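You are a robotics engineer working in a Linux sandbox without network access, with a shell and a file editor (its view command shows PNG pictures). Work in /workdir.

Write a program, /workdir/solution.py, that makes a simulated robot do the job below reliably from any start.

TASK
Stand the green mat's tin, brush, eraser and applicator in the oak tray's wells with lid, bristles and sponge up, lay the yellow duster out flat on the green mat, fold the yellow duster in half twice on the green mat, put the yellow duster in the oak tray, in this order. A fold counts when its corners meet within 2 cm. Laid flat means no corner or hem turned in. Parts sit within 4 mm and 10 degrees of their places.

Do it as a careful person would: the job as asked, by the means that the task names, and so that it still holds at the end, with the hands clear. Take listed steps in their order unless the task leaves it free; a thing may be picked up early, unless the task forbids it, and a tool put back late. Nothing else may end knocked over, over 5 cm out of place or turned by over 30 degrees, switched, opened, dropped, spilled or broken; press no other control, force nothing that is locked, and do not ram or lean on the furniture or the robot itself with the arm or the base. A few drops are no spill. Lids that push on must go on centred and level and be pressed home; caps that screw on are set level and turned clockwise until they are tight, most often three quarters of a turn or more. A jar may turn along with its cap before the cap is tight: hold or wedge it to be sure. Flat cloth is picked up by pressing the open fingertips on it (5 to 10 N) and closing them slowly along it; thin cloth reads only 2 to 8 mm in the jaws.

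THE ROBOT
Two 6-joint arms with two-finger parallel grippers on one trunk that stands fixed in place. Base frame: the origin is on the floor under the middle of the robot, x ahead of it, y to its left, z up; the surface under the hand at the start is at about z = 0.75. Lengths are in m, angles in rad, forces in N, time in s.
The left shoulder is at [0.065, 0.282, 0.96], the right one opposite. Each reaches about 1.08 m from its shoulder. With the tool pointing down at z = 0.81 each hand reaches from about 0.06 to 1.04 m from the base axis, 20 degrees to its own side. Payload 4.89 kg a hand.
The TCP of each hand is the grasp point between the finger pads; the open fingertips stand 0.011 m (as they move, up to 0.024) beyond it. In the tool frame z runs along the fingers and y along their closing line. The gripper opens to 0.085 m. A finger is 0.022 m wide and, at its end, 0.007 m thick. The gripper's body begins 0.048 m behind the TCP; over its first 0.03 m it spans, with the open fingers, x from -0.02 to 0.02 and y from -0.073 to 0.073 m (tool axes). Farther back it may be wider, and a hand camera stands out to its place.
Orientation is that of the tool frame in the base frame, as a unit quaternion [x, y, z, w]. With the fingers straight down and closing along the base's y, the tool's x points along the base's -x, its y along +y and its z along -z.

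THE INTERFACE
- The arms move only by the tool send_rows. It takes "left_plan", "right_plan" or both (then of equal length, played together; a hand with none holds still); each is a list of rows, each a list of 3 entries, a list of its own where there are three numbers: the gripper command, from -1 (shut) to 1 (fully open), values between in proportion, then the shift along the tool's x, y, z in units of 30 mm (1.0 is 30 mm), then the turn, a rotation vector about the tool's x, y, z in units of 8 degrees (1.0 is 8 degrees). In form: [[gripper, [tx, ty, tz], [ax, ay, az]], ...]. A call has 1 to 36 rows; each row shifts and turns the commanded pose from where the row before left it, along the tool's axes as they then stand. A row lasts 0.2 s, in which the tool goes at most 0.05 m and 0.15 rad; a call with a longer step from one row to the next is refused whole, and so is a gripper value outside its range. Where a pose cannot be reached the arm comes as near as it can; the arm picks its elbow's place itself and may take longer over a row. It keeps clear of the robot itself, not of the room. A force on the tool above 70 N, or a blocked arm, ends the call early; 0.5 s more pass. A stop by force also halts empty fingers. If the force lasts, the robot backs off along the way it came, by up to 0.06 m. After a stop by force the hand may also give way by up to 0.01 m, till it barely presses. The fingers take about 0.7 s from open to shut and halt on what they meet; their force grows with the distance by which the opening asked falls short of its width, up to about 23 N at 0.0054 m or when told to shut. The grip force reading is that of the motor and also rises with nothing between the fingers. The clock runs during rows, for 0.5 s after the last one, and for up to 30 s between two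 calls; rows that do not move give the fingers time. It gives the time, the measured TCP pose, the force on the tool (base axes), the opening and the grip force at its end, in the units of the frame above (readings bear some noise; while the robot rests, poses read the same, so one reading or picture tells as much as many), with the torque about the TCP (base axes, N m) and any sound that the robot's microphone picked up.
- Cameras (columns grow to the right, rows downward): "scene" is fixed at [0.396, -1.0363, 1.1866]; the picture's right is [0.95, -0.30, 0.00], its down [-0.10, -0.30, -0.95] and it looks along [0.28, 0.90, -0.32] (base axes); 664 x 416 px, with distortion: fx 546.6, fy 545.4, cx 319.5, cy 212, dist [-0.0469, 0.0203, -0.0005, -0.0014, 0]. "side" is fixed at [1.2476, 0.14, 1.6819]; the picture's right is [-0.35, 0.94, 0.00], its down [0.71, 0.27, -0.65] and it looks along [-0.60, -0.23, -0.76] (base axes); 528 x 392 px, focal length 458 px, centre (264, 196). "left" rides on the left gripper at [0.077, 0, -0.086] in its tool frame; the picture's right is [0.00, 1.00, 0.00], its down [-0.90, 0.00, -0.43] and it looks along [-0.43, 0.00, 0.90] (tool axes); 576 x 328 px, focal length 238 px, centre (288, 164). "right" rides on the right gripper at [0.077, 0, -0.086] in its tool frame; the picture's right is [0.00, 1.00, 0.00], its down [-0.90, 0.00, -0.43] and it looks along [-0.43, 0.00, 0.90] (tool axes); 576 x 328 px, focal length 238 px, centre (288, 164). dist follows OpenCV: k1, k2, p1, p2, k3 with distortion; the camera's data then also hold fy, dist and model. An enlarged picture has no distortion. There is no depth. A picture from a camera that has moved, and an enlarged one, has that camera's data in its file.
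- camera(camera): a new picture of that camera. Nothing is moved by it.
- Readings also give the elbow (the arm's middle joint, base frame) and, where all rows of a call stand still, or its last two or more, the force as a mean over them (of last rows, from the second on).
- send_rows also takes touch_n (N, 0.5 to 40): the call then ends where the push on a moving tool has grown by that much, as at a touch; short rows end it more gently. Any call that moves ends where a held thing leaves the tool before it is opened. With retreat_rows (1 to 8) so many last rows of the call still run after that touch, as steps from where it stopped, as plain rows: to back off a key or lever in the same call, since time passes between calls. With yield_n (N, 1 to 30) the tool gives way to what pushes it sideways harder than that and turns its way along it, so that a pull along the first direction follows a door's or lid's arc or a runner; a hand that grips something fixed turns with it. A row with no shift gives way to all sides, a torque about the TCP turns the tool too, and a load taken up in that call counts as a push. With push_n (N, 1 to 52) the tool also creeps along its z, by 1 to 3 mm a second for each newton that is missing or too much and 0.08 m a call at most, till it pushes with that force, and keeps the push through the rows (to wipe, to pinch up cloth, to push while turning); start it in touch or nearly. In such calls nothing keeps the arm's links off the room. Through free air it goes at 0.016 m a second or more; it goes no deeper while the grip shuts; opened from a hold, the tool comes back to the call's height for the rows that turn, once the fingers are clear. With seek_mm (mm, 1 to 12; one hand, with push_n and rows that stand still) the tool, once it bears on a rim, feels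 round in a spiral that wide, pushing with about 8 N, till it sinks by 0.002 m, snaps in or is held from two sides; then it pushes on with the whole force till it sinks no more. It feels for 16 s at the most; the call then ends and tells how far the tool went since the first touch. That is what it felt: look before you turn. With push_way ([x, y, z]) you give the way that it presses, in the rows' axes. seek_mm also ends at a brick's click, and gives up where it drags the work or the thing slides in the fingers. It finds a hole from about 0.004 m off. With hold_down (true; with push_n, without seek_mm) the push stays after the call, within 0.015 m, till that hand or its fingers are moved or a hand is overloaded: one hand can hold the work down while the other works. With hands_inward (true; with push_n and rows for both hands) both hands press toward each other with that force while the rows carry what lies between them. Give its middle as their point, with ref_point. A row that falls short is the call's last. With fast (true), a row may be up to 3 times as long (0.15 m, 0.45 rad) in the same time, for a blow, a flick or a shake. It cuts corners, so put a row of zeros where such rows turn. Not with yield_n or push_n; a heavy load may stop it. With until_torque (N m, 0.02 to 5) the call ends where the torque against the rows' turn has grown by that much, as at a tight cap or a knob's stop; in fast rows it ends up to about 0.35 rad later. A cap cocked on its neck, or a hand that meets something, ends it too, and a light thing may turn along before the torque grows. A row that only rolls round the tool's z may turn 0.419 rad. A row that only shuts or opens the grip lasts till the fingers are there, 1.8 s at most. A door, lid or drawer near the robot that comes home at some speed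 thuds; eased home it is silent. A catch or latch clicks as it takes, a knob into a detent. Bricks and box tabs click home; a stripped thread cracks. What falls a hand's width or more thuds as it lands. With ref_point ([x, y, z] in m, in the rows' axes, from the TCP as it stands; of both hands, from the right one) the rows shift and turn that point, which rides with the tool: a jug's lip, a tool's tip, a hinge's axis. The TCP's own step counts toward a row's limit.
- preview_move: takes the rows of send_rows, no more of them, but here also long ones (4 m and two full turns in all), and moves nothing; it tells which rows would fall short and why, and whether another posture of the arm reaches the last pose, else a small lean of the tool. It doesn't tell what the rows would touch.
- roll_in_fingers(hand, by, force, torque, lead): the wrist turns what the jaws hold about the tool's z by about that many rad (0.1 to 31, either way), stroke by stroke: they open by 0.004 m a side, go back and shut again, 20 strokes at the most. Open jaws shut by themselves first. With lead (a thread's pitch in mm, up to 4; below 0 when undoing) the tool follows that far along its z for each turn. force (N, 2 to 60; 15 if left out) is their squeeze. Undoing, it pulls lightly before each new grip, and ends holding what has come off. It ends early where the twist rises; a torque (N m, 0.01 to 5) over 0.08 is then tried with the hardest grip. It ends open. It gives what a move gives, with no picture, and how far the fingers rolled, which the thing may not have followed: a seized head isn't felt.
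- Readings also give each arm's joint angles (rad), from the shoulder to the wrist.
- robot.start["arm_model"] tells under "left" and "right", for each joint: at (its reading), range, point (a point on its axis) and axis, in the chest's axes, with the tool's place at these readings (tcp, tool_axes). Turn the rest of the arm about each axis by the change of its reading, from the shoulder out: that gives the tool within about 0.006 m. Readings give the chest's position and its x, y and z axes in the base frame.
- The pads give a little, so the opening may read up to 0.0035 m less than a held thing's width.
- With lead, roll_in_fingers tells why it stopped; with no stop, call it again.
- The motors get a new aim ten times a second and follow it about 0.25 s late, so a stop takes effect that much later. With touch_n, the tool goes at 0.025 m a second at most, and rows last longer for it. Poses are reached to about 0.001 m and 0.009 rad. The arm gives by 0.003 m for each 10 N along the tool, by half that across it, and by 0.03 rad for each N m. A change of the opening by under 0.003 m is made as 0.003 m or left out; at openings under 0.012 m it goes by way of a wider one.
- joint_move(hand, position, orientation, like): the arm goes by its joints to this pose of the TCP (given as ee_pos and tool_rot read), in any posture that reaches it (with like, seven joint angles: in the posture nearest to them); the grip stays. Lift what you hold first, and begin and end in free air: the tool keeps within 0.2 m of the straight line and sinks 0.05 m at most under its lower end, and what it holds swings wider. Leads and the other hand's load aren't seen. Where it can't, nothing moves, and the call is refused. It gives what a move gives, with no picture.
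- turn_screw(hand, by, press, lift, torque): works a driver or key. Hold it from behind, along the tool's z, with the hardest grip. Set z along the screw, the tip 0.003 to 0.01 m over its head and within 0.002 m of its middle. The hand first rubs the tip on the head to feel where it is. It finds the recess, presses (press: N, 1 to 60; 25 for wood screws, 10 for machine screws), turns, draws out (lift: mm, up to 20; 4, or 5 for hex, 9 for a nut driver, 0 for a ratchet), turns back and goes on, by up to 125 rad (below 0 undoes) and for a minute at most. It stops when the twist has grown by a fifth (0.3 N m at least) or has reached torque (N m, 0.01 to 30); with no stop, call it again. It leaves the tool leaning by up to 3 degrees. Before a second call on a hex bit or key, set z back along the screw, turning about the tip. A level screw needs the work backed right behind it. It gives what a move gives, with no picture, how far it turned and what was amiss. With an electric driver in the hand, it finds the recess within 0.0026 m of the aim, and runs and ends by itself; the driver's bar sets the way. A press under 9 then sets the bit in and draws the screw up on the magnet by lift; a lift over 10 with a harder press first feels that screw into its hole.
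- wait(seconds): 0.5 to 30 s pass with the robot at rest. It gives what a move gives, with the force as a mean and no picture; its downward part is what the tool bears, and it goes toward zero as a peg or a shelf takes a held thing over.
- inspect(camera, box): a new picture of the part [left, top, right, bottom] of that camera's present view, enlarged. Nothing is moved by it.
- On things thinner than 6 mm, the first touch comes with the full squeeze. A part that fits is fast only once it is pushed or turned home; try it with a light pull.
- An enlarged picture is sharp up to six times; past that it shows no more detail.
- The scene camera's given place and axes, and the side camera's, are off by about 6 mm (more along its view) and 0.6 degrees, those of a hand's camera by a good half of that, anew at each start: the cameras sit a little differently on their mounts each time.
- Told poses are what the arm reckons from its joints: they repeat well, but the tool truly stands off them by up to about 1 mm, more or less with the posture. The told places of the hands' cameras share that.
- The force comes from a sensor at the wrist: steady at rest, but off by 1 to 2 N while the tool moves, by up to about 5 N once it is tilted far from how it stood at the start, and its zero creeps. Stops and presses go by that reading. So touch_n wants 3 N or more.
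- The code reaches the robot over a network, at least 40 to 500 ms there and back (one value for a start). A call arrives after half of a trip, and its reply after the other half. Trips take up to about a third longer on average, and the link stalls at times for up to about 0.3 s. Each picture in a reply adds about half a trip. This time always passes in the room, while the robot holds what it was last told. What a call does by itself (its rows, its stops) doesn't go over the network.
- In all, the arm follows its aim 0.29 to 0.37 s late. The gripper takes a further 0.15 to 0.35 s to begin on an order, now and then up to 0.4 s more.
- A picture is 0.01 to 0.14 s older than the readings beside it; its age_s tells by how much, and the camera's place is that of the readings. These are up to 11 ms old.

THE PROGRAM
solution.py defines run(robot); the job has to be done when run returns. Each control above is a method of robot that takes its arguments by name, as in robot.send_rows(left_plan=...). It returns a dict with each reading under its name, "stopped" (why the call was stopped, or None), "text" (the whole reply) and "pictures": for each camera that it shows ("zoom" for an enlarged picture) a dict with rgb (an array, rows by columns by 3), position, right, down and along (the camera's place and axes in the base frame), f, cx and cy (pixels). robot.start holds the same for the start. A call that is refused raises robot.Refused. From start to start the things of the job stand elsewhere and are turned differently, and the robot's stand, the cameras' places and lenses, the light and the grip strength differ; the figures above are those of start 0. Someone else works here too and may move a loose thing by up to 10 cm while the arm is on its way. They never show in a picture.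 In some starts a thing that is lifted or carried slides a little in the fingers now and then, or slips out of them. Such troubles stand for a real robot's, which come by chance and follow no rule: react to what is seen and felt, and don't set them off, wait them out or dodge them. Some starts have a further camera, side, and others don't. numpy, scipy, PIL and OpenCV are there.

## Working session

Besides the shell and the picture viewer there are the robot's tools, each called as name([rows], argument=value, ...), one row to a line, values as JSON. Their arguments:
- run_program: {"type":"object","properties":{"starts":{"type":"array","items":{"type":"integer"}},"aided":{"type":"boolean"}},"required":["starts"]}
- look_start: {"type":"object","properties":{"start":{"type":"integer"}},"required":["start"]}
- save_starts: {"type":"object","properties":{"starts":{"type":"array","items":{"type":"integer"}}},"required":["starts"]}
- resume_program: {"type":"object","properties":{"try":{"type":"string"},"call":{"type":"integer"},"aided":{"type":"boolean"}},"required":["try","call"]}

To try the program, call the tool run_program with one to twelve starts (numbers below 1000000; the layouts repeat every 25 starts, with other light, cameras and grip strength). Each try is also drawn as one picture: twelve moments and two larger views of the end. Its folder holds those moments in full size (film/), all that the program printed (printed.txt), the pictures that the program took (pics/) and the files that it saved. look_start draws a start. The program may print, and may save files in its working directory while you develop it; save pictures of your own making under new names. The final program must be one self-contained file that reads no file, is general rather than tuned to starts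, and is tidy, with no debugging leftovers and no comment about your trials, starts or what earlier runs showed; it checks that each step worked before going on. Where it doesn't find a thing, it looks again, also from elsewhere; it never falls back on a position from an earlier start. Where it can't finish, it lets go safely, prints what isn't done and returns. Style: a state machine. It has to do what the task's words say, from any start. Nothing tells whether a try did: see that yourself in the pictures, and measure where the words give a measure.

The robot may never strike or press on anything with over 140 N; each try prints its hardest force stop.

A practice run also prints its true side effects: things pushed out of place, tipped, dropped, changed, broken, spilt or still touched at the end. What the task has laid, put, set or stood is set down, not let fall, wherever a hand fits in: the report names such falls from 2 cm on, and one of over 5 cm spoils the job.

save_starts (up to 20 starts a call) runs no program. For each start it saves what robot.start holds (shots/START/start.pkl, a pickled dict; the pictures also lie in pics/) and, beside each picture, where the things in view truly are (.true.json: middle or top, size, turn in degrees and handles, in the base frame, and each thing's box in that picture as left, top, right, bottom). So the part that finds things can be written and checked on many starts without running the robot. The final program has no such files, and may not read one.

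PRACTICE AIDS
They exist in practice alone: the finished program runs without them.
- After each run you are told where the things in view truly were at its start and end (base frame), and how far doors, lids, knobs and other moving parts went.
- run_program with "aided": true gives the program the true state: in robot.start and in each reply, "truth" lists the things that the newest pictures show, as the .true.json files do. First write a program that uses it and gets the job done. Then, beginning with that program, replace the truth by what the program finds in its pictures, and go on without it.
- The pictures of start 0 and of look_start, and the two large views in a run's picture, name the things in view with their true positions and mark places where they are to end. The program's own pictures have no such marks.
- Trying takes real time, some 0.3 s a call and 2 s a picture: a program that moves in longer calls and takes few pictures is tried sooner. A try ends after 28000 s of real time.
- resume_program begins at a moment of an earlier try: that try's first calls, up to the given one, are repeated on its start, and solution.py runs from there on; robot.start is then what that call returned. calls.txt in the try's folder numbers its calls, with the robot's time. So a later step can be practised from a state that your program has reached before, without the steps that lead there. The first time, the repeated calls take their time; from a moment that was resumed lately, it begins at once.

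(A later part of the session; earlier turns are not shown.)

```bash
cd /workdir/dev; cat p5*.py p6*.py
```

```text
from p4_eyes import *  # build: drop


# ---------------------------------------------------------------- stowing the kit

class Grip:
    """A hand's hold on an item: the tool's yaw from the item's heading, and the TCP's height over its foot."""

    def __init__(self, hand, item, twist, width):
        self.hand, self.item, self.twist, self.width = hand, item, twist, width
        self.rise = item.tips + fingertip(width)

    def pose(self, frame, foot):
        return at(frame.centre, foot + self.rise), tool(frame.angle + self.twist)

    def opening(self):
        return min(OPEN, self.width + 0.011)


class Kit:
    """Finds the tin, brush, eraser and applicator and stands them in their wells."""

    def __init__(self, rig, eyes, mat, tray):
        self.rig, self.eyes, self.mat, self.tray = rig, eyes, mat, tray
        self.calibrated = set()
        self.stowed = set()
        self.places = {}            # likely frames of each item that is not in its well, the best first
        self.ground = None          # a chart of the mat's near side
        self.grip = None            # on the item that is in hand

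    def well(self, name):
        well = ITEMS[name].well
        return Frame(self.tray.out(well.centre), self.tray.angle + well.angle)

    def level(self, xy):
        """The height of the table, the mat or the tray at this place."""
        local = self.tray.into(xy)
        if TRAY.beyond(local) < 0:
            return BLOCK_Z if local[0] < BLOCK_END else FLOOR_Z
        return MAT_Z if MAT.beyond(self.mat.into(xy)) < 0.003 else TABLE_Z

    def wells_middle(self):
        return at(self.tray.out((-0.09, 0.0)), BLOCK_Z)

    def survey(self, shift):
        """Looks over the mat's near side and notes where the tray and the loose items seem to be."""
        middle = self.mat.out((-0.13, 0.18)) + shift
        pictures = self.eyes.overview({"left": middle + (-0.02, 0.02)})
        tray = spot_tray(pictures)
        if tray and apart(tray.out((-0.09, 0.0)), self.wells_middle()[:2]) > 0.008:
            self.tray = tray
        self.ground = Chart(pictures, middle, np.array([0.3, 0.42]), MAT_Z + 0.01, 0.004)
        for name in ITEMS.keys() - self.stowed:
            shape = ITEMS[name].shape
            chart = Chart(pictures, middle, np.array([0.3, 0.42]), shape.z, 0.002)
            ranked = [(score - 5 * max(0.0, MAT.beyond(self.mat.into(frame.centre)) - 0.01)
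                       - 0.2 * (TRAY.beyond(self.tray.into(frame.centre)) < 0), frame)
                      for score, frame in shape.matches(chart, 0.008, 12)]
            self.places[name] = [frame for score, frame in sorted(ranked, key=lambda m: -m[0])[:3] if score > 0.3]

    def measure(self, hand, name, near, foot=MAT_Z):
        """Looks straight down on an item; gives its exact frame and the picture, or None for the frame."""
        shape = ITEMS[name].shape
        z = shape.z + foot - MAT_Z
        for _ in range(3):
            picture = self.eyes.peer(hand, at(near, z), 0.22, shape.size[0] / 2 + 0.035)
            found = shape.matches(Chart([picture], near, 0.1, z, 0.001), 0.005, 4)
            if not found or found[0][0] < 0.55:
                break
            edge = shape.edge + [0, 0, foot - MAT_Z, 0, 0]
            frame, rise, share = fit_edges([picture], [found[0][1]], edge, shape.contrast, [0.0], 0.02)
            note("measure", name, hand, found[0][0], frame.centre * 1000, math.degrees(frame.angle), rise * 1000, share)  # dbg
            if apart(frame.centre, near) > 0.012:
                near = frame.centre
            elif share > 0.55 and abs(rise[0]) < 0.02:
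                return frame, picture
            else:
                break
        return None, picture

    def hand_for(self, name, place):
        def strain(hand):
            return max(posture(hand, at(xy, 0.82), tool())[0] for xy in (place, self.well(name).centre))
        return "left" if strain("left") < max(MAX_SPAN - 0.02, strain("right")) else "right"

    def calibrate(self, hand):
        if hand not in self.calibrated:
            self.tray = self.eyes.calibrate(hand, self.tray)
            self.calibrated.add(hand)

    def refit_tray(self, hand):
        self.calibrate(hand)
        picture = self.eyes.peer(hand, self.wells_middle(), 0.22, 0.1)
        tray, _, share = fit_tray([picture], self.tray, 0.012)
        note("tray", hand, tray.centre * 1000, tray.angle, share)  # dbg
        if share < 0.2:
            raise Setback("the tray is not where it was")
        self.tray = tray

    def choose_grip(self, hand, name, frame, picture):
        """The grip that leaves the fingers most room, and the frames of the item before and after."""
        item, well = ITEMS[name], self.well(name)
        chart = Chart([picture], frame.centre, 0.08, MAT_Z + 0.02, 0.001)
        clutter = chart.seen & ~chart.bare & (item.shape.beyond(frame.into(chart.xy)) > 0.004)
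        room = ndimage.distance_transform_edt(~clutter) * chart.cell
        grip = Grip(hand, item, 0.0, item.shape.size[-1])
        pads = np.array([(x, side * (grip.opening() / 2 + y))
                         for x in (-0.011, 0, 0.011) for y in (0.002, 0.01) for side in (-1, 1)])

        def roll(angle):
            return abs(wrap(angle - heading(outward(hand, frame.centre))))

        def merit(angle):
            return min(0.006, chart.value(room, Frame(frame.centre, angle).out(pads)).min()) - 0.0005 * roll(angle)

        steps = 18 if item.shape.round else 2
        start = max(frame.angle + np.arange(steps) * 2 * math.pi / steps, key=merit)
        square = self.tray.angle if item.shape.round else well.angle
        end = min((square, square + math.pi), key=lambda angle: abs(wrap(angle - start)) + roll(angle))
        return grip, Frame(frame.centre, start), Frame(well.centre, end)

    def holding(self, grip):
        return abs(self.rig.gap(grip.hand) + 0.001 - grip.width) < 0.0045

    def still_there(self, hand, item, frame, foot):
        """Whether the item is seen at its place from close over it."""
        top = at(frame.centre, foot + item.height)
        picture = self.eyes.look(hand, top, item.shape.size[0] / 2 + 0.02)
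        seeming = picture.ground(picture.pixels(at(frame.centre, foot)), top[2])[:2] - frame.centre
        found = item.shape.matches(Chart([picture], top, 0.08, top[2], 0.001), 0.005, 12, seeming)
        note("before taking", [(s, (f.centre - frame.centre) * 1000) for s, f in found[:1]])  # dbg
        slack = 0.005 + 0.1 * item.shape.size[0]
        return any(score > 0.45 and apart(match.centre, frame.centre) < slack for score, match in found)

    def take(self, grip, frame, foot):
        rig, hand = self.rig, grip.hand
        top = foot + grip.item.height - grip.item.tips
        self.eyes.travel({hand: grip.pose(frame, top + 0.03)}, grip.opening())
        if not self.still_there(hand, grip.item, frame, foot):
            raise Setback("it has been moved")
        rig.settle(hand, grip.pose(frame, top + 0.01))
        if self.lower(grip, foot, 0.004, 6) > foot + 0.003:
            raise Setback("the fingers met something on the way down")
        rig.fingers([hand], [0.0, 0.0])
        self.grip = grip
        note("took", rig.gap(hand), rig.force(hand))  # dbg
        if not self.holding(grip):
            self.let_go(grip)
            raise Setback("the fingers did not close on it")

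    def carry(self, name, grip, start, goal):
        """Carries the item no higher than the things along its way demand."""
        way = np.linspace(start.centre, goal.centre, 30)
        others = [(other, self.well(other)) for other in self.stowed]
        others += [(other, frames[0]) for other, frames in self.places.items()
                   if frames and other != name and other not in self.stowed]
        margin = max(grip.item.shape.size[0] / 2, grip.width / 2 + 0.01) + 0.012
        z = max([BLOCK_Z + 0.006] + [FLOOR_Z + ITEMS[other].height for other, frame in others
                            if ITEMS[other].shape.beyond(frame.into(way)).min() < margin]) + 0.013
        stopped = self.rig.go(grip.hand, *[grip.pose(start, z)] * 3, grip.pose(goal, z), step=0.02)
        note("carried", z, stopped, self.rig.gap(grip.hand))  # dbg
        if not self.holding(grip):
            raise Setback("it slipped out of the fingers")
        if stopped:
            self.rig.go(grip.hand, (self.rig.aim[grip.hand][0] + 0.02 * UP, self.rig.aim[grip.hand][1]),
                        grip.pose(goal, z + 0.02), step=0.02)

    def lower(self, grip, foot, step=0.0015, touch_n=4):
        """Lowers the hand until it bears on something; gives the height of the item's foot."""
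        p, rot = self.rig.aim[grip.hand]
        drop = self.rig.pose(grip.hand)[0][2] - grip.rise - foot
        self.rig.go(grip.hand, (p - drop * UP, rot), step=step, touch_n=touch_n)
        return self.rig.pose(grip.hand)[0][2] - grip.rise

    def let_go(self, grip):
        rig, hand, self.grip = self.rig, grip.hand, None
        rig.fingers([hand], [max(rig.gap(hand), grip.width) + 0.008] * 2)
        rig.go(hand, shifted(hand, rig.aim[hand], 0.06 * UP), step=0.015)

    def put_down(self):
        """Stands whatever item is in hand on what lies below it."""
        if self.grip and self.rig.gap(self.grip.hand) > 0.004:
            self.lower(self.grip, TABLE_Z)
            self.let_go(self.grip)
        self.grip = None

    def set_aside(self, name, grip, start):
        """Stands the item on the nearest free part of the mat."""
        room = ndimage.distance_transform_edt(self.ground.green) * self.ground.cell
        need = max(grip.item.shape.size[0] / 2 + 0.012, grip.width / 2 + 0.02)
        cost = np.linalg.norm(self.ground.xy - start.centre, axis=-1) + 30 * np.maximum(0, need - room)
        spot = Frame(self.ground.place(np.unravel_index(cost.argmin(), cost.shape)), start.angle)
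        self.carry(name, grip, start, spot)
        self.lower(grip, MAT_Z - 0.025)
        self.let_go(grip)

    def insert(self, grip, goal):
        """Lowers the item into its well, feeling for it if all or one end lands on the rim; tells whether it is in."""
        rig, hand = self.rig, grip.hand
        rig.settle(hand, grip.pose(goal, BLOCK_Z + 0.012))
        first = foot = self.lower(grip, FLOOR_Z - 0.003)
        note("lowered", foot, rig.force(hand), (rig.pose(hand)[0][:2] - goal.centre) * 1000)  # dbg
        if foot > FLOOR_Z + 0.002:
            feel = {"seek_mm": 3} if foot > BLOCK_Z - 0.004 else {"yield_n": 1.5}
            rig.play({hand: [rig.aim[hand]] * 8}, push_n=7, **feel)
            foot = rig.pose(hand)[0][2] - grip.rise
            note("sought", feel, foot, rig.reply["stopped"], (rig.pose(hand)[0][:2] - goal.centre) * 1000)  # dbg
        if FLOOR_Z + 0.003 < foot < BLOCK_Z - 0.003 and not grip.item.shape.round:
            p, rot = rig.aim[hand]
            rig.play({hand: [(p + at(goal.axes[0] * mm / 1000, 0), rot) for mm in (1, 2, 3, 3, 1, -1, -2, -3, -3, -1, 0, 0)]}, push_n=5)
            foot = rig.pose(hand)[0][2] - grip.rise
            note("rocked", foot, rig.reply["stopped"], (rig.pose(hand)[0][:2] - goal.centre) * 1000)  # dbg
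        return foot < BLOCK_Z - 0.006 or foot < first - 0.007

    def seated(self, hand, name, swing=0.0):
        """Whether the item is seen to stand in its well, the right way up, by a camera that is turned by `swing`."""
        shape, spot = ITEMS[name].shape, self.well(name).centre
        z = shape.z + FLOOR_Z - MAT_Z
        picture = self.eyes.peer(hand, at(spot, z), 0.22, 0.09, swing=swing)
        tray, _, share = fit_tray([picture], self.tray, 0.012)
        self.tray = tray if share > 0.15 else self.tray
        well = self.well(name)
        frame, rise, share = fit_edges([picture], [well], shape.edge + [0, 0, FLOOR_Z - MAT_Z, 0, 0],
                                       shape.contrast, [0.0], 0.02)
        chart = Chart([picture], well.centre, 0.06, z, 0.001)
        filled = getattr(chart, shape.colour)[shape.beyond(well.into(chart.xy)) < -0.002].mean()
        note("seated", name, (frame.centre - well.centre) * 1000, np.array(rise) * 1000, share, filled)  # dbg
        return filled > 0.6 and share > 0.5 and apart(frame.centre, well.centre) < 0.003 and abs(rise[0]) < 0.008

    def find(self, name):
        """Looks closely at the item's likely places; gives the hand, its frame, the height of its foot and the picture."""
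        item, well, refitted = ITEMS[name], self.well(name), set()
        for place in self.places[name] + [well]:
            hand = self.hand_for(name, place.centre)
            if hand not in refitted:
                self.refit_tray(hand)
                refitted.add(hand)
            foot = self.level(place.centre)
            foot = FLOOR_Z + 0.005 if apart(place.centre, well.centre) < 0.012 else foot + item.stand * (foot == MAT_Z)
            frame, picture = self.measure(hand, name, place.centre, foot)
            if frame:
                return hand, frame, foot, picture
        raise Setback(f"the {name} was not found")

    def stow(self, name):
        """One try at taking an item from where it stands to its well."""
        hand, frame, foot, picture = self.find(name)
        askew = apart(frame.centre, self.well(name).centre) < 0.012
        if askew and self.seated(hand, name):
            return
        grip, start, goal = self.choose_grip(hand, name, frame, picture)
        self.take(grip, start, foot)
        if not ITEMS[name].stand and (askew or MAT.beyond(self.mat.into(start.centre)) > -0.006):
            self.set_aside(name, grip, start)
            raise Setback(f"the {name} had to be stood level on the mat first")
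        self.carry(name, grip, start, goal)
        if not self.insert(grip, goal):
            grip.rise += min(0.015, self.rig.pose(hand)[0][2] - grip.rise - FLOOR_Z)
            self.set_aside(name, grip, goal)
            raise Setback(f"the {name} did not go into its well")
        self.let_go(grip)
        if not self.seated(hand, name):
            raise Setback(f"the {name} does not stand in its well")
from p5_kit import *  # build: drop


# ---------------------------------------------------------------- seeing the duster

HEM = 0.294


class Corner:
    """A convex corner of an outline, with the ways along its two edges."""

    def __init__(self, point, back, forth):
        self.point, self.back, self.forth = point, unit(back), unit(forth)
        self.angle = math.acos(np.clip(self.back @ self.forth, -1, 1))
        self.inward = unit(self.back + self.forth)


class Hem:
    """Two corners that a hem seems to join, as the hands would share them, and how much speaks against it."""

    def __init__(self, first, second, bow):
        way = unit(second.point - first.point)
        self.inward, self.length = across(way), apart(first.point, second.point)
        self.corners = dict(zip(HANDS, sorted((first, second), key=lambda corner: corner.point @ (0.5, -1.0))))
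        self.angle = heading(-across(self.corners["left"].point - self.corners["right"].point))
        self.flaw = abs(self.length - HEM) + bow + 0.03 * max(abs(corner.angle - math.pi / 2) for corner in (first, second))

    def spot(self, hand, aside, inside):
        return self.corners[hand].point - SIDE[hand] * aside * across(along(self.angle)) + inside * self.inward


class Outline:
    """The duster's outline from above, anticlockwise in steps of a millimetre."""

    def __init__(self, blob):
        self.blob, self.centre, self.area = blob, blob.centre, blob.area
        ring = blob.outline if cv2.contourArea(np.float32(blob.outline), True) > 0 else blob.outline[::-1]
        ring = ndimage.gaussian_filter1d(ring, 1.0, axis=0, mode="wrap")
        run = np.cumsum(np.linalg.norm(ring - np.roll(ring, 1, 0), axis=1))
        self.line = np.column_stack([np.interp(np.arange(0, run[-1], 0.001), run, v, period=run[-1]) for v in ring.T])
        self.in_view = blob.chart.value(ndimage.binary_erosion(blob.chart.seen, iterations=5), self.line) > 0.5

    def corners(self, arm, widest):
        """The corners narrower than `widest` between chords of the length `arm`, by their places in the line."""
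        steps = round(arm * 1000)
        back, forth = (np.roll(self.line, k, 0) - self.line for k in (steps, -steps))
        angle = (np.arctan2(*back.T[::-1]) - np.arctan2(*forth.T[::-1])) % (2 * math.pi)
        peaks = (angle == ndimage.minimum_filter1d(angle, 2 * steps, mode="wrap")) & (angle < widest) & self.in_view
        return {int(k): Corner(self.line[k], back[k], forth[k]) for k in np.flatnonzero(peaks)}

    def double_corner(self, near, angle):
        """The two outermost points, one for each layer, of the corner `near` a place that points along `angle`."""
        points = np.vstack([self.line[np.linalg.norm(self.line - near, axis=1) < 0.055], near - 0.1 * along(angle)])
        return np.array([points[(points @ along(angle + swing)).argmax()] for swing in (-0.55, 0.55)])

    def hems(self):
        corners, found = self.corners(0.03, 2.3), []
        for i, first in corners.items():
            for j, second in corners.items():
                if -0.075 < apart(first.point, second.point) - HEM < 0.03:
                    between = np.roll(self.line, -i, 0)[:(j - i) % len(self.line)]
                    bow = np.abs((between - first.point) @ across(unit(second.point - first.point))).max()
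                    if bow < 0.04:
                        found.append(Hem(first, second, bow))
        return found

    def box(self, angle):
        """The frame and size of the rectangle, turned by about `angle`, that the edges follow, and its corners.

        The corners are the outline's own, near right first and then anticlockwise.
        """
        frame = Frame(self.blob.frame.centre, angle + wrap(self.blob.frame.angle - angle, math.pi / 2))
        for _ in range(2):
            local = frame.into(self.line)
            scaled = local / np.abs(local).max(0)
            sides, slopes = [], []
            for axis, sign in ((0, -1), (0, 1), (1, -1), (1, 1)):
                side = local[(sign * scaled[:, axis] > 0.5) & (np.abs(scaled[:, 1 - axis]) < 0.8)]
                slope, level = np.polyfit(side[:, 1 - axis], side[:, axis], 1) if len(side) > 5 else (0.0, 0.0)
                sides.append(level)
                slopes.append(slope if axis else -slope)
            sides = np.reshape(sides, (2, 2))
            frame = Frame(frame.out(sides.mean(1)), frame.angle + np.mean(slopes))
        local = frame.into(self.line)
        corners = np.array([local[(local @ way).argmax()] for way in ((-1, -1), (1, -1), (1, 1), (-1, 1))])
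        return frame, sides[:, 1] - sides[:, 0] + self.blob.chart.cell, corners


def spot_duster(pictures, tray, centre, half, z, cell=0.001):
    """The largest yellow patch round `centre`, with its pale sheen, if it is large enough for the duster."""
    chart = Chart(pictures, centre, half, z, cell)
    near = cv2.dilate(cv2.morphologyEx(np.uint8(chart.yellow), cv2.MORPH_OPEN, chart.disc(0.002)), chart.disc(0.012)) > 0
    sheen = near & chart.seen & (chart.warm > 0.03) & (chart.cool < -0.25) & (TRAY.beyond(tray.into(chart.xy)) > 0.02)
    blobs = chart.blobs(chart.yellow | sheen, close=0.002)
    return blobs[0] if blobs and blobs[0].area > 0.007 else None


def lowest_tip(picture, near):
    """The sight line to the lowest point of the cloth that hangs about the point `near`, or None."""
    warm, cool, light = tints(picture.rgb)
    yellow = is_yellow(warm, cool)
    backlit = (cool < -0.15) & (warm > -0.05) & (warm < -0.3 * cool) & (light > 170)
    count, labels = cv2.connectedComponents(np.uint8((yellow | backlit) & (picture.free > 0)))
    rays = picture.rays(np.moveaxis(np.indices(labels.shape)[::-1], 0, -1) + 0.5)
    facing = at(unit((near - picture.position)[:2]), 0)
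    points = picture.position + rays * ((near - picture.position) @ facing / (rays @ facing))[..., None]
    within = (np.linalg.norm(points[..., :2] - near[:2], axis=-1) < 0.18) & (points[..., 2] > picture.position[2] - 0.05)
    sizes = np.bincount(labels[within & yellow], minlength=count)[1:]
    if count < 2 or sizes.max() < 60:
        return None
    cloth = within & np.isin(labels, 1 + np.flatnonzero(sizes > 0.2 * sizes.max()))
    bottom = cloth & (points[..., 2] < points[cloth][:, 2].min() + 0.002)
    return picture.position, points[bottom][points[bottom][:, 2].argmin()]


def meeting(lines):
    """The point nearest to sight lines, each given by its camera and a point on it; near views count more."""
    weights = [(np.eye(3) - np.outer(unit(q - p), unit(q - p))) / apart(p, q) ** 2 for p, q in lines]
    return np.linalg.solve(sum(weights), sum(w @ p for w, (p, _) in zip(weights, lines)))


def top_edge(picture, corner, inward, aside):
    """How far `inward` of a stack's corner the edge of its top layer runs; zero if it hides those below.

    Such an edge shows as a sharp step from the shade on the layer below up to the light on the layer itself.
    """
    depths, runs = np.arange(0.0, 0.06, 0.0003), np.arange(-0.017, 0.017, 0.001)[:, None]
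    slopes, steps = np.linspace(-0.4, 0.4, 33), []
    for slope in slopes:
        rgb, seen = picture.sample(corner + (depths + slope * runs)[..., None] * at(inward, 0) + (0.029 + runs)[..., None] * at(aside, 0))
        cloth = ndimage.minimum_filter1d(seen & is_yellow(*tints(rgb)[:2]), 17, axis=1)
        sharp, soft = (ndimage.gaussian_filter1d(np.log(rgb[..., 1] + 8), width, axis=1, order=1) for width in (1.7, 5.0))
        steps.append(np.percentile((sharp - soft) * cloth, 35, axis=0))
    best = np.max(steps, 0)
    edges = np.flatnonzero((best == ndimage.maximum_filter1d(best, 9)) & (best > 0.0042))
    note("steps", [(round(depths[k] * 1000), round(float(best[k]) * 1e4)) for k in np.flatnonzero((best == ndimage.maximum_filter1d(best, 9)) & (best > 0.003))])  # dbg
    if not edges.size:
        return 0.0
    return max(0.0, depths[edges[-1]] - 0.025 * slopes[np.argmax(steps, 0)[edges[-1]]])


class Stack:
    """The duster folded twice, its loose corners at the near right of its frame, and a close picture of these."""

    def __init__(self, outline, frame, size, picture):
        self.frame, self.size = frame, size
        local = frame.into(outline.line) + size / 2
        near = local[(local < 0.045).all(1)]
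        self.corner = frame.out(near.min(0) - size / 2)
        top = at(self.corner, outline.blob.chart.z + 0.002)
        chart = Chart([picture], frame.out(0.02 - size / 2), 0.06, top[2], 0.0004)
        tips = [corner.point for corner in Outline(chart.blobs(chart.yellow)[0]).corners(0.003, 2.35).values()
                if (frame.into(corner.point) + size / 2).max() < 0.045]
        notch, overhang = np.linalg.norm(near - near.min(0), axis=1).min(), 2 * (size.max() - HEM / 2 - 0.003)
        # How far the top layer's corner stays short of the others, and how far all four are apart at most.
        self.short = np.array([top_edge(picture, top, *axes) for axes in (frame.axes, frame.axes[::-1])])
        self.spread = max(np.linalg.norm(self.short), 1.5 * notch, overhang, *(apart(a, b) for a in tips for b in tips))
        note("loose", self.short * 1000, notch * 1000, size * 1000, self.spread * 1000)  # dbg
```

```bash
cd /workdir/dev; cat p7*.py
```

```text
from p6_outline import *  # build: drop


# ---------------------------------------------------------------- holding the duster

HANG_Z = 1.29               # of the fingertips that hold it by one corner
INSET = 0.013               # of a pinch from the side hem
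# Pinches at a corner, from the neatest to the surest: how far along the hem, how far inside it, and how wide.
PINCHES = ((INSET, 0.015, 0.036), (0.016, 0.030, 0.044), (0.035, 0.036, 0.054))
BITE = 0.038                # of a pinch from the fold that it takes up
SPARE = 0.011               # by which the top layer is drawn back first, since such a pinch takes more of that one


def tipped(hand, tip, yaw, leans, gap=0.0):
    """The pose with the fingertips at `tip` for the first of `leans` in reach, and that lean's rank from 0 to 1."""
    for k, lean in enumerate(leans):
        rot = tool(yaw, lean)
        p = tip - fingertip(gap) * rot[:, 2]
        if posture(hand, p, rot)[0] <= MAX_SPAN:
            return (p, rot), k / len(leans)
    return (p, rot), 1.0


def leant(hand, tip, yaw, lean):
    """As `tipped`, for one lean, to which as much of an outward lean is added as it takes to reach."""
    return tipped(hand, tip, yaw, [lean + t * outward(hand, tip) for t in np.arange(0.0, 1.3, 0.02)])


def squarely(hand, tip, yaw):
    """As `leant` for an upright tool, but turned so that, however it leans, its pads still stand along `yaw`."""
    (_, rot), _ = leant(hand, tip, yaw, np.zeros(2))
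    return leant(hand, tip, yaw - wrap(heading(-rot[:, 0]) - yaw), np.zeros(2))


def laying_leans(hand, tip, way, least):
    """Leans from `least` along `way` on, first further that way and then round toward the arm's reach."""
    swing = wrap(heading(outward(hand, tip)) - heading(way))
    most = max(least, 1.0 * math.cos(swing))
    first = [size * way for size in np.arange(least, most, 0.03)]
    return first + [(1 - t) * most * way + t * 1.25 * outward(hand, tip) for t in np.linspace(0, 1, 30)]


def pinch_pose(hand, xy, yaw, z, gap, tilt=(0.0, 0.0)):
    """The pose with both fingertips on the level z, leant about their closing line only; also gives the lean."""
    way = along(yaw) * np.sign(along(yaw) @ outward(hand, xy))
    for lean in np.arange(0.0, 0.9, 0.03):
        rot = tool(yaw, lean * way + tilt)
        p = at(xy + way * min(0.008, 0.08 * lean), z + 0.011 * math.sin(lean)) - fingertip(gap) * rot[:, 2]
        if posture(hand, p + 0.02 * UP, rot)[0] <= MAX_SPAN:
            break
    return (p, rot), lean


class Pair:
    """Both hands on one line of the cloth: their distance from its middle and their yaws from its heading."""

    def __init__(self, half, twists):
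        self.half, self.twists = half, twists

    def poses(self, x, y, z, angle, lean):
        """Both hands' poses, with the line's middle at x, y, z and the tips leant along `angle`, and their strain.

        Where that is out of reach, both hands stay back together.
        """
        way = along(angle)
        for back in np.arange(0.0, 0.1, 0.005):
            poses, strains = {}, []
            for hand in HANDS:
                tip = at((x - back, y) + SIDE[hand] * self.half * across(way), z)
                leans = laying_leans(hand, tip, way if lean >= 0 else -way, abs(lean))
                poses[hand], strain = tipped(hand, tip, angle + self.twists[hand], leans)
                strains.append(strain)
            if max(strains) < 1:
                break
        return poses, max(strains) + 5 * back


class Hands:
    """The ways in which the fingers take, move and leave the cloth."""

    def __init__(self, rig, eyes, kit):
        self.rig, self.eyes, self.kit = rig, eyes, kit

    def holds(self, hand):
        return self.rig.asked[hand] == 0 and self.rig.gap(hand) > 0.0008

    def holding(self, *hands):
        if not all(self.holds(hand) for hand in hands):
            raise Setback("the duster is not in the fingers")

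    def tips(self, hand):
        p, rot = self.rig.pose(hand)
        return p + rot[:, 2] * fingertip(0.0)

    def move(self, ways, step=0.03):
        stopped = self.rig.play(self.rig.route(ways, step))
        if stopped:
            raise Setback(f"a hand was stopped: {stopped}")

    def shift(self, hands, *shifts, step=0.02):
        self.move({h: [shifted(h, self.rig.aim[h], shift) for shift in shifts] for h in hands}, step)

    def lift(self, hands, height):
        """Raises hands from the cloth; a jolt as they come free does not stop them for good."""
        path = self.rig.route({h: [shifted(h, self.rig.aim[h], height * UP)] * 3 for h in hands}, 0.012)
        if self.rig.play(path):
            self.rig.play({h: poses[-1:] * 3 for h, poses in path.items()})

    def touch_down(self, poses, gaps):
        """Brings open fingertips from above to their poses."""
        above = {h: (p + 0.04 * UP, rot) for h, (p, rot) in poses.items()}
        if not any(self.holds(hand) for hand in HANDS):
            self.eyes.travel(above, max(gaps.values()))
        self.rig.play(self.rig.route({h: [pose] * 3 for h, pose in above.items()}), {h: [gap] for h, gap in gaps.items()})
        self.move({h: [pose] for h, pose in poses.items()}, 0.012)

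    def pinch(self, tries, yaws):
        """Presses the fingertips on the cloth, shuts them along it and lifts a little to try the hold.

        Each hand goes through its `tries`, a place and an opening each, until it has a hold.
        """
        rig = self.rig
        for k in range(max(map(len, tries.values()))):
            grips = {h: tries[h][k] for h in tries if k < len(tries[h]) and not self.holds(h)}
            if not grips:
                break
            self.touch_down({h: pinch_pose(h, xy, yaws[h], self.kit.level(xy) + 0.002, gap)[0] for h, (xy, gap) in grips.items()},
                            {h: gap for h, (_, gap) in grips.items()})
            rig.play({h: [rig.aim[h]] * 6 for h in grips},
                     {h: np.array([3, 3, 3, 2, 1, 0]) * gap / 3 for h, (_, gap) in grips.items()}, push_n=7)
            first = [(h, gap, round(pinch_pose(h, xy, yaws[h], MAT_Z, gap)[1], 2), rig.gap(h)) for h, (xy, gap) in grips.items()]  # dbg
            self.lift(grips, 0.035)
            note("pinched", k, first, [rig.gap(h) for h in grips])  # dbg
        self.holding(*tries)

    def press(self, hand, force, pull=(0.0, 0.0)):
        """Presses the fingertips down where they are, and then draws them by `pull`."""
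        rig = self.rig
        rig.play({hand: [rig.aim[hand]] * 4}, push_n=force)
        if any(pull):
            (p, rot), count = rig.aim[hand], max(5, math.ceil(np.linalg.norm(pull) / 0.004))
            rig.play({hand: [(p + at(pull, 0) * min(1, k / count), rot) for k in range(1, count + 2)]}, push_n=force)

    def pinch_fold(self, hand, fold, way, yaw, spare):
        """Pins all layers down with one finger, `way` from their fold, and rolls the fold up to it with the other."""
        rig, gap, tilt = self.rig, BITE + 0.008, 0.01
        start = fold + way * (BITE - spare - gap / 2)
        self.touch_down({hand: pinch_pose(hand, start, yaw, MAT_Z + 0.005, gap, way * tilt)[0]}, {hand: gap})
        self.press(hand, 3, way * spare)
        self.press(hand, 7)
        p, rot = rig.aim[hand]
        gaps = [*np.repeat(np.linspace(gap, 0.012, 9)[1:], 3), *[0.0] * 5]
        rig.play({hand: [(p + at(way, -tilt) * (gap - g) / 2 - 0.0021 * UP - rot[:, 2] * (fingertip(g) - fingertip(gap)), rot)
                         for g in gaps]}, {hand: gaps})
        self.shift([hand], *[0.004 * UP] * 3, 0.015 * UP, step=0.005)
        note("fold pinched", hand, rig.gap(hand), self.tips(hand))  # dbg
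        self.holding(hand)

    def stroke(self, hand, yaw, way, pull=(0.0, 0.0)):
        """Lowers the shut fingers along a way of x, y and height, presses on the cloth, and draws them by `pull`."""
        poses = [pinch_pose(hand, point[:2], yaw, self.kit.level(way[-1][:2]) + point[2], 0.0)[0] for point in way]
        self.eyes.travel({hand: poses[0]}, 0.0)
        self.move({hand: poses[1:]}, 0.006)
        self.press(hand, 3, pull)
        self.lift([hand], 0.04)

    def sweep(self, pair, keys, step):
        """Moves a pair of hands through keys of x, y, z, heading and lean."""
        keys, dense = np.array(keys, float), []
        for a, b in zip(keys, keys[1:]):
            count = math.ceil(max(apart(a[:3], b[:3]) + pair.half * abs(b[3] - a[3]), 1e-6) / step)
            dense += [pair.poses(*(a + (b - a) * k / count))[0] for k in range(1, count + 1)]
        self.move({hand: [poses[hand] for poses in dense] for hand in HANDS}, 0.045)
        self.holding(*HANDS)

    def stretch(self, pair, half, key, step):
        """Widens a pair of hands to `half`, or until the cloth between them is taut."""
        pair.half = half
        if self.rig.play(self.rig.route({hand: [pose] for hand, pose in pair.poses(*key)[0].items()}, step), touch_n=4):
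            pair.half = min(half, apart(self.tips("left"), self.tips("right")) / 2)
        note("stretch", half, pair.half)  # dbg

    def slide_out(self, ways):
        """Opens fingers that lean along each hand's way and draws them back from the cloth."""
        aim = self.rig.aim
        self.rig.fingers(ways, [0.02])
        self.move({h: [shifted(h, aim[h], at(-back * way, rise)) for back, rise in ((0.04, 0.016), (0.045, 0.07))]
                   for h, way in ways.items()}, 0.02)

    def hand_over(self, giver):
        """Leaves the hanging cloth to the other hand, and draws the giver's fingers out of it along their length."""
        rig, taker = self.rig, OTHER[giver]
        away, yaw = np.array([-0.14, 0.26 * SIDE[giver]]), heading(-rig.aim[giver][1][:, 0])
        rig.fingers([giver], [OPEN])
        rig.go(giver, leant(giver, self.tips(taker) + at(away, 0.24), yaw, -0.6 * unit(away))[0], step=0.02)
        if not self.holds(taker):
            self.set_down(giver)
        self.holding(taker)

    def set_down(self, hand):
        """Lays whatever hangs from a hand on the mat, and lets go of it."""
        rig, mat = self.rig, self.kit.mat
        self.eyes.travel({hand: rig.aim[hand]})
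        top = at(self.tips(hand), max(1.18, self.tips(hand)[2]))
        far, near = (SHOULDER[hand][:2] + capped(mat.out(xy) - SHOULDER[hand][:2], 0.99) for xy in ((-0.02, -0.1), (-0.17, -0.05)))
        poses = [leant(hand, tip, heading(outward(hand, mat.centre)), np.zeros(2))[0]
                 for tip in (top, at(far, 1.18), at(far, 1.05), at(near, MAT_Z + 0.02))]
        if rig.go(hand, *poses, step=0.025):
            rig.go(hand, poses[-1], step=0.025)
        rig.fingers([hand], [0.06])
        self.lift([hand], 0.08)

    def reach_under(self, point, azimuth, back, dip=0.445):
        """The pose of a hand that comes from aside, its camera below it, `back` short of the point."""
        rot = tool(azimuth, along(azimuth) * (math.pi / 2 - dip))
        return point - at(along(azimuth), 0) * back, rot

    def take_lowest(self, holder, spot):
        """Hangs the cloth over a spot and takes its lowest tip with the other hand; gives the length between."""
        rig, taker = self.rig, OTHER[holder]
        azimuth = heading(outward(taker, spot)) - SIDE[taker] * 0.7
        yaw, top = azimuth + math.pi, at(spot, HANG_Z)
        hang = tipped(holder, top, yaw, [t * outward(holder, spot) for t in np.arange(0, 1.4, 0.03)])[0]
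        p, rot = rig.aim[holder]
        self.move({holder: [(at(p, HANG_Z), reaching(holder, at(p, HANG_Z), heading(-rot[:, 0]))), hang]})
        self.holding(holder)
        for attempt in range(4):
            tip, lines = top + at(along(yaw) * 0.05, -0.35), []
            aside = min((azimuth - 0.8, azimuth + 0.8), key=lambda a: abs(posture(taker, *self.reach_under(tip, a, 0.2))[0] - 0.5))
            first, last = (azimuth, aside) if attempt % 2 else (aside, azimuth)
            for way, back in ((first, 0.2), (last, 0.2), (last, 0.08)):
                view = self.reach_under(tip + 0.015 * UP, way, back)
                rig.go(taker, view, view, view, gap=0.07)
                line = lowest_tip(self.eyes.look(taker), tip)
                if line is None:
                    raise Setback("the duster is not seen to hang from the hand")
                lines.append(line)
                tip = meeting(lines) if len(lines) > 1 else line[1]
                note("tip", tip, self.rig.pose(taker)[0])  # dbg
            truth(rig, "hanging")  # dbg
            self.move({taker: [self.reach_under(tip + 0.016 * UP, last, -0.005 * (attempt > 1))] * 2}, 0.02)
            rig.fingers([taker], [0.0])
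            self.holding(holder)
            if self.holds(taker):
                return apart(top, tip)
            rig.go(taker, self.reach_under(tip, last, 0.2), gap=0.07)
        raise Setback("the duster's lowest corner was missed")
```

```bash
cd /workdir/dev; sed -n 1,230p p8*.py
```

```text
from p7_cloth import *  # build: drop


# ---------------------------------------------------------------- laying out and folding the duster

# How far along the lay, how high and how far leant the fingertips go, from the laid cloth's middle.
DIAGONAL_LAY = ((0.12, 1.14, 0.0), (0.24, 1.02, 0.0), (0.24, 0.961, 0.0), (0.03, 0.797, 0.0), (0.0, 0.769, 0.0))
HEM_LAY = ((0.188, 1.05, 0.2), (0.188, 1.036, 0.2), (0.135, 1.007, 0.3), (-0.078, 0.800, 0.6), (-0.1215, 0.7746, 0.7))
FOLD_LAY = ((-0.128, 0.926, -0.1), (-0.128, 0.901, -0.1), (-0.080, 0.8765, -0.2), (0.033, 0.789, -0.5), (0.064, 0.7746, -0.7))
# The first fold's held end as it is lifted: how far forward, to the left, up and leant.
FLAG_LIFT = ((0.01, -0.03, 0.08, 0.5), (0.02, -0.07, 0.14, 0.35), (0.02, -0.08, 0.16, 0.25))
# The strip's held end: how far ahead of the end that rests, how high, and how far the right hand leans.
END_LAY = ((-0.06, 0.31, 0.4), (-0.15, 0.30, 0.4), (-0.15, 0.225, 0.4), (0.06, 0.22, 0.4),
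           (0.125, 0.122, 0.4), (0.096, 0.108, 0.5), (0.056, 0.082, 0.6))
END_RETURN = ((0.022, 0.045, 0.7), (0.004, 0.018, 0.7))
FLAG_TURN = -0.5            # of the cloth that hangs from that end, from the strip's length
SKEW = 0.3                  # of the right hand's clamp from the strip's length
TRAIL = 0.07                # from the fingers that draw the folded duster to the point about which it swings
STRAIGHT = -0.15            # how far past the compartment's middle that point has come out of its bend
# How far past the compartment's middle and how high the fingertips draw it.
TRAY_LAY = ((-0.23, 0.779), (-0.135, 0.807), (-0.06, 0.807), (0.0, 0.802), (0.05, 0.785), (0.06, 0.776))


def lay_keys(frame, lay):
    return [(*frame.out((s, 0.0)), z, frame.angle, lean) for s, z, lean in lay]


def nearer_hand(xy):
    return min(HANDS, key=lambda hand: apart(xy, SHOULDER[hand][:2]))


class Duster(Hands):
    """Spreads the duster, folds it twice and takes it to the tray."""

    def __init__(self, rig, eyes, kit):
        super().__init__(rig, eyes, kit)
        self.place = None           # where it was last seen or laid
        self.loose = None           # where its four corners lie, if it is folded
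        self.outline = None
        self.floor = None           # a chart of the mat
        self.room = None            # and how far each of its cells is from what stands there

    # ---- looking

    def search(self):
        """Looks over the table for the duster, from one place after the other."""
        for spot in self.kit.mat.out([(-0.1, 0.45), (-0.1, -0.05), (-0.05, 0.2), (-0.1, -0.4), (-0.1, 0.7)]):
            pictures = self.eyes.overview({nearer_hand(spot): spot - (0.08, 0.0)})
            blob = spot_duster(pictures, self.kit.tray, spot, 0.5, MAT_Z, 0.004)
            if blob:
                return blob.centre
        raise Setback("the duster was not found")

    def see(self, half, angle=0.0):
        """Looks straight down on the duster, expected within `half` of its last place; gives its outline."""
        blob = None
        for _ in range(4):
            if self.place is None:
                self.place = self.search()
            hand, z = nearer_hand(self.place), max(MAT_Z, min(FLOOR_Z, self.kit.level(self.place))) + 0.002
            yaws = [angle + SIDE[hand] * quarter * math.pi / 2 for quarter in (0, 1, -1)]
            picture = self.eyes.peer(hand, at(self.place, z), 0.03 + 2.3 * half, half, yaws)
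            blob = spot_duster([picture], self.kit.tray, self.place, half + 0.08, z)
            self.place = blob.centre if blob else None
            if blob and blob.whole:
                break
            half = min(0.22, half + 0.04)
        if not blob:
            raise Setback("the duster was not found")
        self.outline = Outline(blob)
        return self.outline

    def square(self, side, angle, slack):
        """The frame, size and corners of the outline if it is a square with about this side, else None."""
        frame, size, corners = self.outline.box(angle)
        note("box", frame.centre, math.degrees(frame.angle), size * 1000, "corners", (np.abs(corners) - size / 2) * 1000, "fill", self.outline.area / size.prod()); truth(self.rig, "box")  # dbg
        if (np.abs(size - side).max() < slack and (size / 2 - np.abs(corners)).max() < 0.004 + slack
                and abs(self.outline.area / size.prod() - 1) < 0.04):
            return frame, size, frame.out(corners)
        return None

    def opened(self):
        """Whether the outline is that of a single layer, but for its hems."""
        return self.outline.area > 0.68 * HEM ** 2

    def see_stack(self, angle):
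        """Looks at the folded duster, whose second fold lies toward `angle`, and closely at its loose corners."""
        self.see(0.11, angle)
        shape = self.square(HEM / 2, angle, 0.016)
        if not shape:
            raise Setback("the duster does not lie as a folded square")
        frame, size, _ = shape
        spot = at(frame.out(0.022 - size / 2), self.outline.blob.chart.z)
        hand = nearer_hand(spot[:2])
        stack = Stack(self.outline, frame, size, self.eyes.peer(hand, spot, 0.2, 0.05))
        truth(self.rig, "loose")  # dbg
        return stack

    def on_mat(self, points):
        return MAT.beyond(self.kit.mat.into(points)).max() < 0

    # ---- choosing places

    def chart_mat(self):
        """Notes how much room there is on the mat; the tray is given twice the berth of other things."""
        mat = self.kit.mat
        pictures = self.eyes.overview({"left": mat.out((-0.2, 0.12)), "right": mat.out((-0.2, -0.23))})
        self.kit.mat = mat = spot_mat(pictures) or mat
        self.floor = chart = Chart(pictures, mat.out((0.0, -0.1)), 0.32, MAT_Z, 0.004)
        free = cv2.morphologyEx(np.uint8(chart.green | chart.yellow | ~chart.seen), cv2.MORPH_CLOSE, chart.disc(0.008))
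        taken = (free == 0) & (MAT.beyond(mat.into(chart.xy)) < -0.012)
        self.room = np.minimum(ndimage.distance_transform_edt(~taken) * chart.cell, TRAY.beyond(self.kit.tray.into(chart.xy)) / 2)

    def leftmost(self, size, x, angle, margin):
        """The frame farthest to the left on the mat, at this x and angle, that has room for a rectangle, or None."""
        mat, rim = self.kit.mat, Shape(size, MAT_Z, blunt=0.0).edge[::3, :2]
        inside = np.vstack([rim * share for share in (1.0, 0.75, 0.5, 0.25)])
        for y in np.arange(0.1, -0.25, -0.005):
            frame = Frame(mat.out((x, y)), mat.angle + angle)
            points = frame.out(inside)
            local = mat.into(points)
            if local[:, 1].min() > 0.02 - MAT.size[1] / 2 and self.floor.value(self.room, points[local[:, 0] > -0.27]).min() > margin:
                return frame
        return None

    def best_place(self, frames, cost=lambda frame: 0.0):
        frames = [frame for frame in frames if frame]
        if not frames:
            raise Setback("there is no room for the duster on the mat")
        return min(frames, key=cost)

    def flat_place(self, next_pinch, overhang):
        """Where both hands can lay the duster flat, and then pinch it `next_pinch` beyond its middle."""
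        mat, pair = self.kit.mat, Pair(HEM / 2 - INSET, {hand: -math.pi / 2 for hand in HANDS})

        def cost(frame):
            strain = max(pair.poses(*key)[1] for key in lay_keys(frame, HEM_LAY)[1::3])
            lean = max(pinch_pose(hand, frame.out((next_pinch, SIDE[hand] * pair.half)), frame.angle + math.pi / 2, MAT_Z, 0.04)[1]
                       for hand in HANDS)
            x, y = frame.out((HEM_LAY[-1][0], pair.half))
            cramped = max(0.0, 0.55 + 0.6 * max(0.0, -0.31 - y) - x)
            return (3 * strain ** 6 + lean + 20 * cramped + 0.3 * abs(frame.angle - mat.angle)
                    + 1.5 * abs(mat.into(frame.centre)[0] + 0.045))

        return self.best_place([self.leftmost((HEM, HEM), x + HEM / 2 * along(angle).sum() + 0.02 - MAT.size[0] / 2, angle, 0.025)
                                for angle in np.radians(np.arange(0, 41, 5)) for x in np.arange(-overhang, 0.06, 0.015)], cost)

    # ---- spreading

    def free_to_pinch(self, xy):
        local = self.kit.tray.into(xy)
        return TRAY.beyond(local) > 0.035 or np.abs(local - COMPARTMENT).max() < 0.055

    def pick_up(self, by_tip):
        """Pinches the duster by its sharpest tip, or else well inside its outline; gives the hand.

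        A folded duster is pinched near its loose corners, from which it opens best.
        """
        outline = self.see(0.17)
        tips = [tip for tip in outline.corners(0.012, 2.0).values() if self.free_to_pinch(tip.point)
                and self.kit.mat.into(tip.point)[0] > -MAT.size[0] / 2 - 0.02
                and apart(tip.point, SHOULDER[nearer_hand(tip.point)][:2]) < 0.95]
        loose, self.loose = self.loose, None
        if by_tip and tips and loose is None:
            tip = min(tips, key=lambda corner: corner.angle)
            tries, yaw = [(tip.point + tip.inward * inside, gap) for _, inside, gap in PINCHES[:2]], heading(tip.inward)
        else:
            chart, depth = outline.blob.chart, ndimage.distance_transform_edt(outline.blob.mask)
            inner = chart.xy[::5, ::5][depth[::5, ::5] > min(30, 0.7 * depth.max())]
            handy = SHOULDER[nearer_hand(outline.centre)][:2] if loose is None else loose
            place = min(inner, key=lambda xy: apart(xy, handy) + (not self.free_to_pinch(xy)))
            tries, yaw = [(place, 0.044), (place, 0.056)], heading(outward(nearer_hand(place), place))
        place = tries[0][0]
        hand = "left" if apart(place, SHOULDER["left"][:2]) < 0.88 else nearer_hand(place)
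        note("pick", hand, place, yaw); truth(self.rig, "heap")  # dbg
        self.pinch({hand: tries}, {hand: yaw + math.pi * (abs(wrap(yaw - heading(outward(hand, place)))) > 2.6)})
        return hand

    def lay_diagonal(self, holder):
        """Gets two opposite corners into the hands and lays the duster down as a triangle."""
        mat = self.kit.mat
        angle, twists = mat.angle + 0.38, {hand: -SIDE[hand] * math.pi / 2 for hand in HANDS}
        frame = Frame(mat.out((-0.185, 0.035)) - 0.19 * across(along(angle)), angle)
        keys = lay_keys(frame, DIAGONAL_LAY)
        spot = mat.out((np.clip(0.76 - mat.centre[0], -0.11, 0.1), max(0.04, -0.21 - mat.centre[1])))
        self.place = mat.out((-0.07, -0.08))
        for _ in range(8):
            length = self.take_lowest(holder, spot)
            note("length", length)  # dbg
            self.shift([OTHER[holder]], 0.04 * UP)
            self.move({hand: [pose] for hand, pose in Pair(max(0.1, length / 2 - 0.02), twists).poses(*keys[0])[0].items()})
            self.holding(*HANDS)
            if length > 0.335:
                break
            self.hand_over(holder)
            holder = OTHER[holder]
            self.eyes.travel({holder: self.rig.aim[holder]})
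        else:
            raise Setback("no two opposite corners of the duster could be taken")
        pair = Pair(length / 2 - 0.02, twists)
        self.stretch(pair, min(0.19, length / 2 + 0.007), keys[0], 0.005)
        truth(self.rig, "stretched")  # dbg
        self.sweep(pair, keys, 0.015)
        self.place = frame.out((0.08, 0.0))
        self.rig.fingers(HANDS, [0.025])
        self.move({h: [shifted(h, self.rig.aim[h], at(SIDE[h] * 0.03 * frame.axes[1], rise)) for rise in (0.01, 0.06)]
                   for h in HANDS}, 0.015)

    def twists(self, grips, angle, frame):
        """Each hand's yaw from the held hem's heading: one that its wrist allows throughout, camera on the high side."""
        def demerit(hand, twist):
            pose, lean = pinch_pose(hand, grips[hand], angle + twist, MAT_Z, 0.04)
            pair = Pair(HEM / 2 - INSET, {h: twist for h in HANDS})
            rolls = [posture(hand, *pose)[1]] + [posture(hand, *pair.poses(*key)[0][hand])[1] for key in lay_keys(frame, HEM_LAY)]
            return 10 * (max(np.abs(np.unwrap(rolls))) > MAX_ROLL - 0.25) - pose[1][2, 0] + 0.02 * max(np.abs(rolls))
        return {hand: min((-math.pi / 2, math.pi / 2), key=lambda twist: demerit(hand, twist)) for hand in HANDS}

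    def lift_and_lay(self, twists, drift, slack, frame, lay):
        """Lifts the cloth that both hands have pinched, takes up the slack between them and lays it down in a frame."""
        left, right = (self.tips(hand)[:2] for hand in HANDS)
        pair, middle, keys = Pair(apart(left, right) / 2 + 0.001, twists), (left + right) / 2, lay_keys(frame, lay)
        angle, top = frame.angle + wrap(heading(-across(left - right)) - frame.angle), keys[0][2] + 0.015
        self.sweep(pair, [(*middle, MAT_Z + 0.04, angle, 0.0), (*(middle + drift), MAT_Z + 0.6 * (top - MAT_Z), angle, 0.0),
                          (*(middle + drift), top, angle, 0.0), (*keys[0][:2], top, *keys[0][3:]), keys[0]], 0.025)
        if slack > 0.004:
            self.stretch(pair, pair.half + slack / 2, keys[0], 0.0015)
        self.rig.robot.wait(seconds=1)
        truth(self.rig, "hang")  # dbg
        self.sweep(pair, keys, 0.015)
        self.place = frame.centre
```

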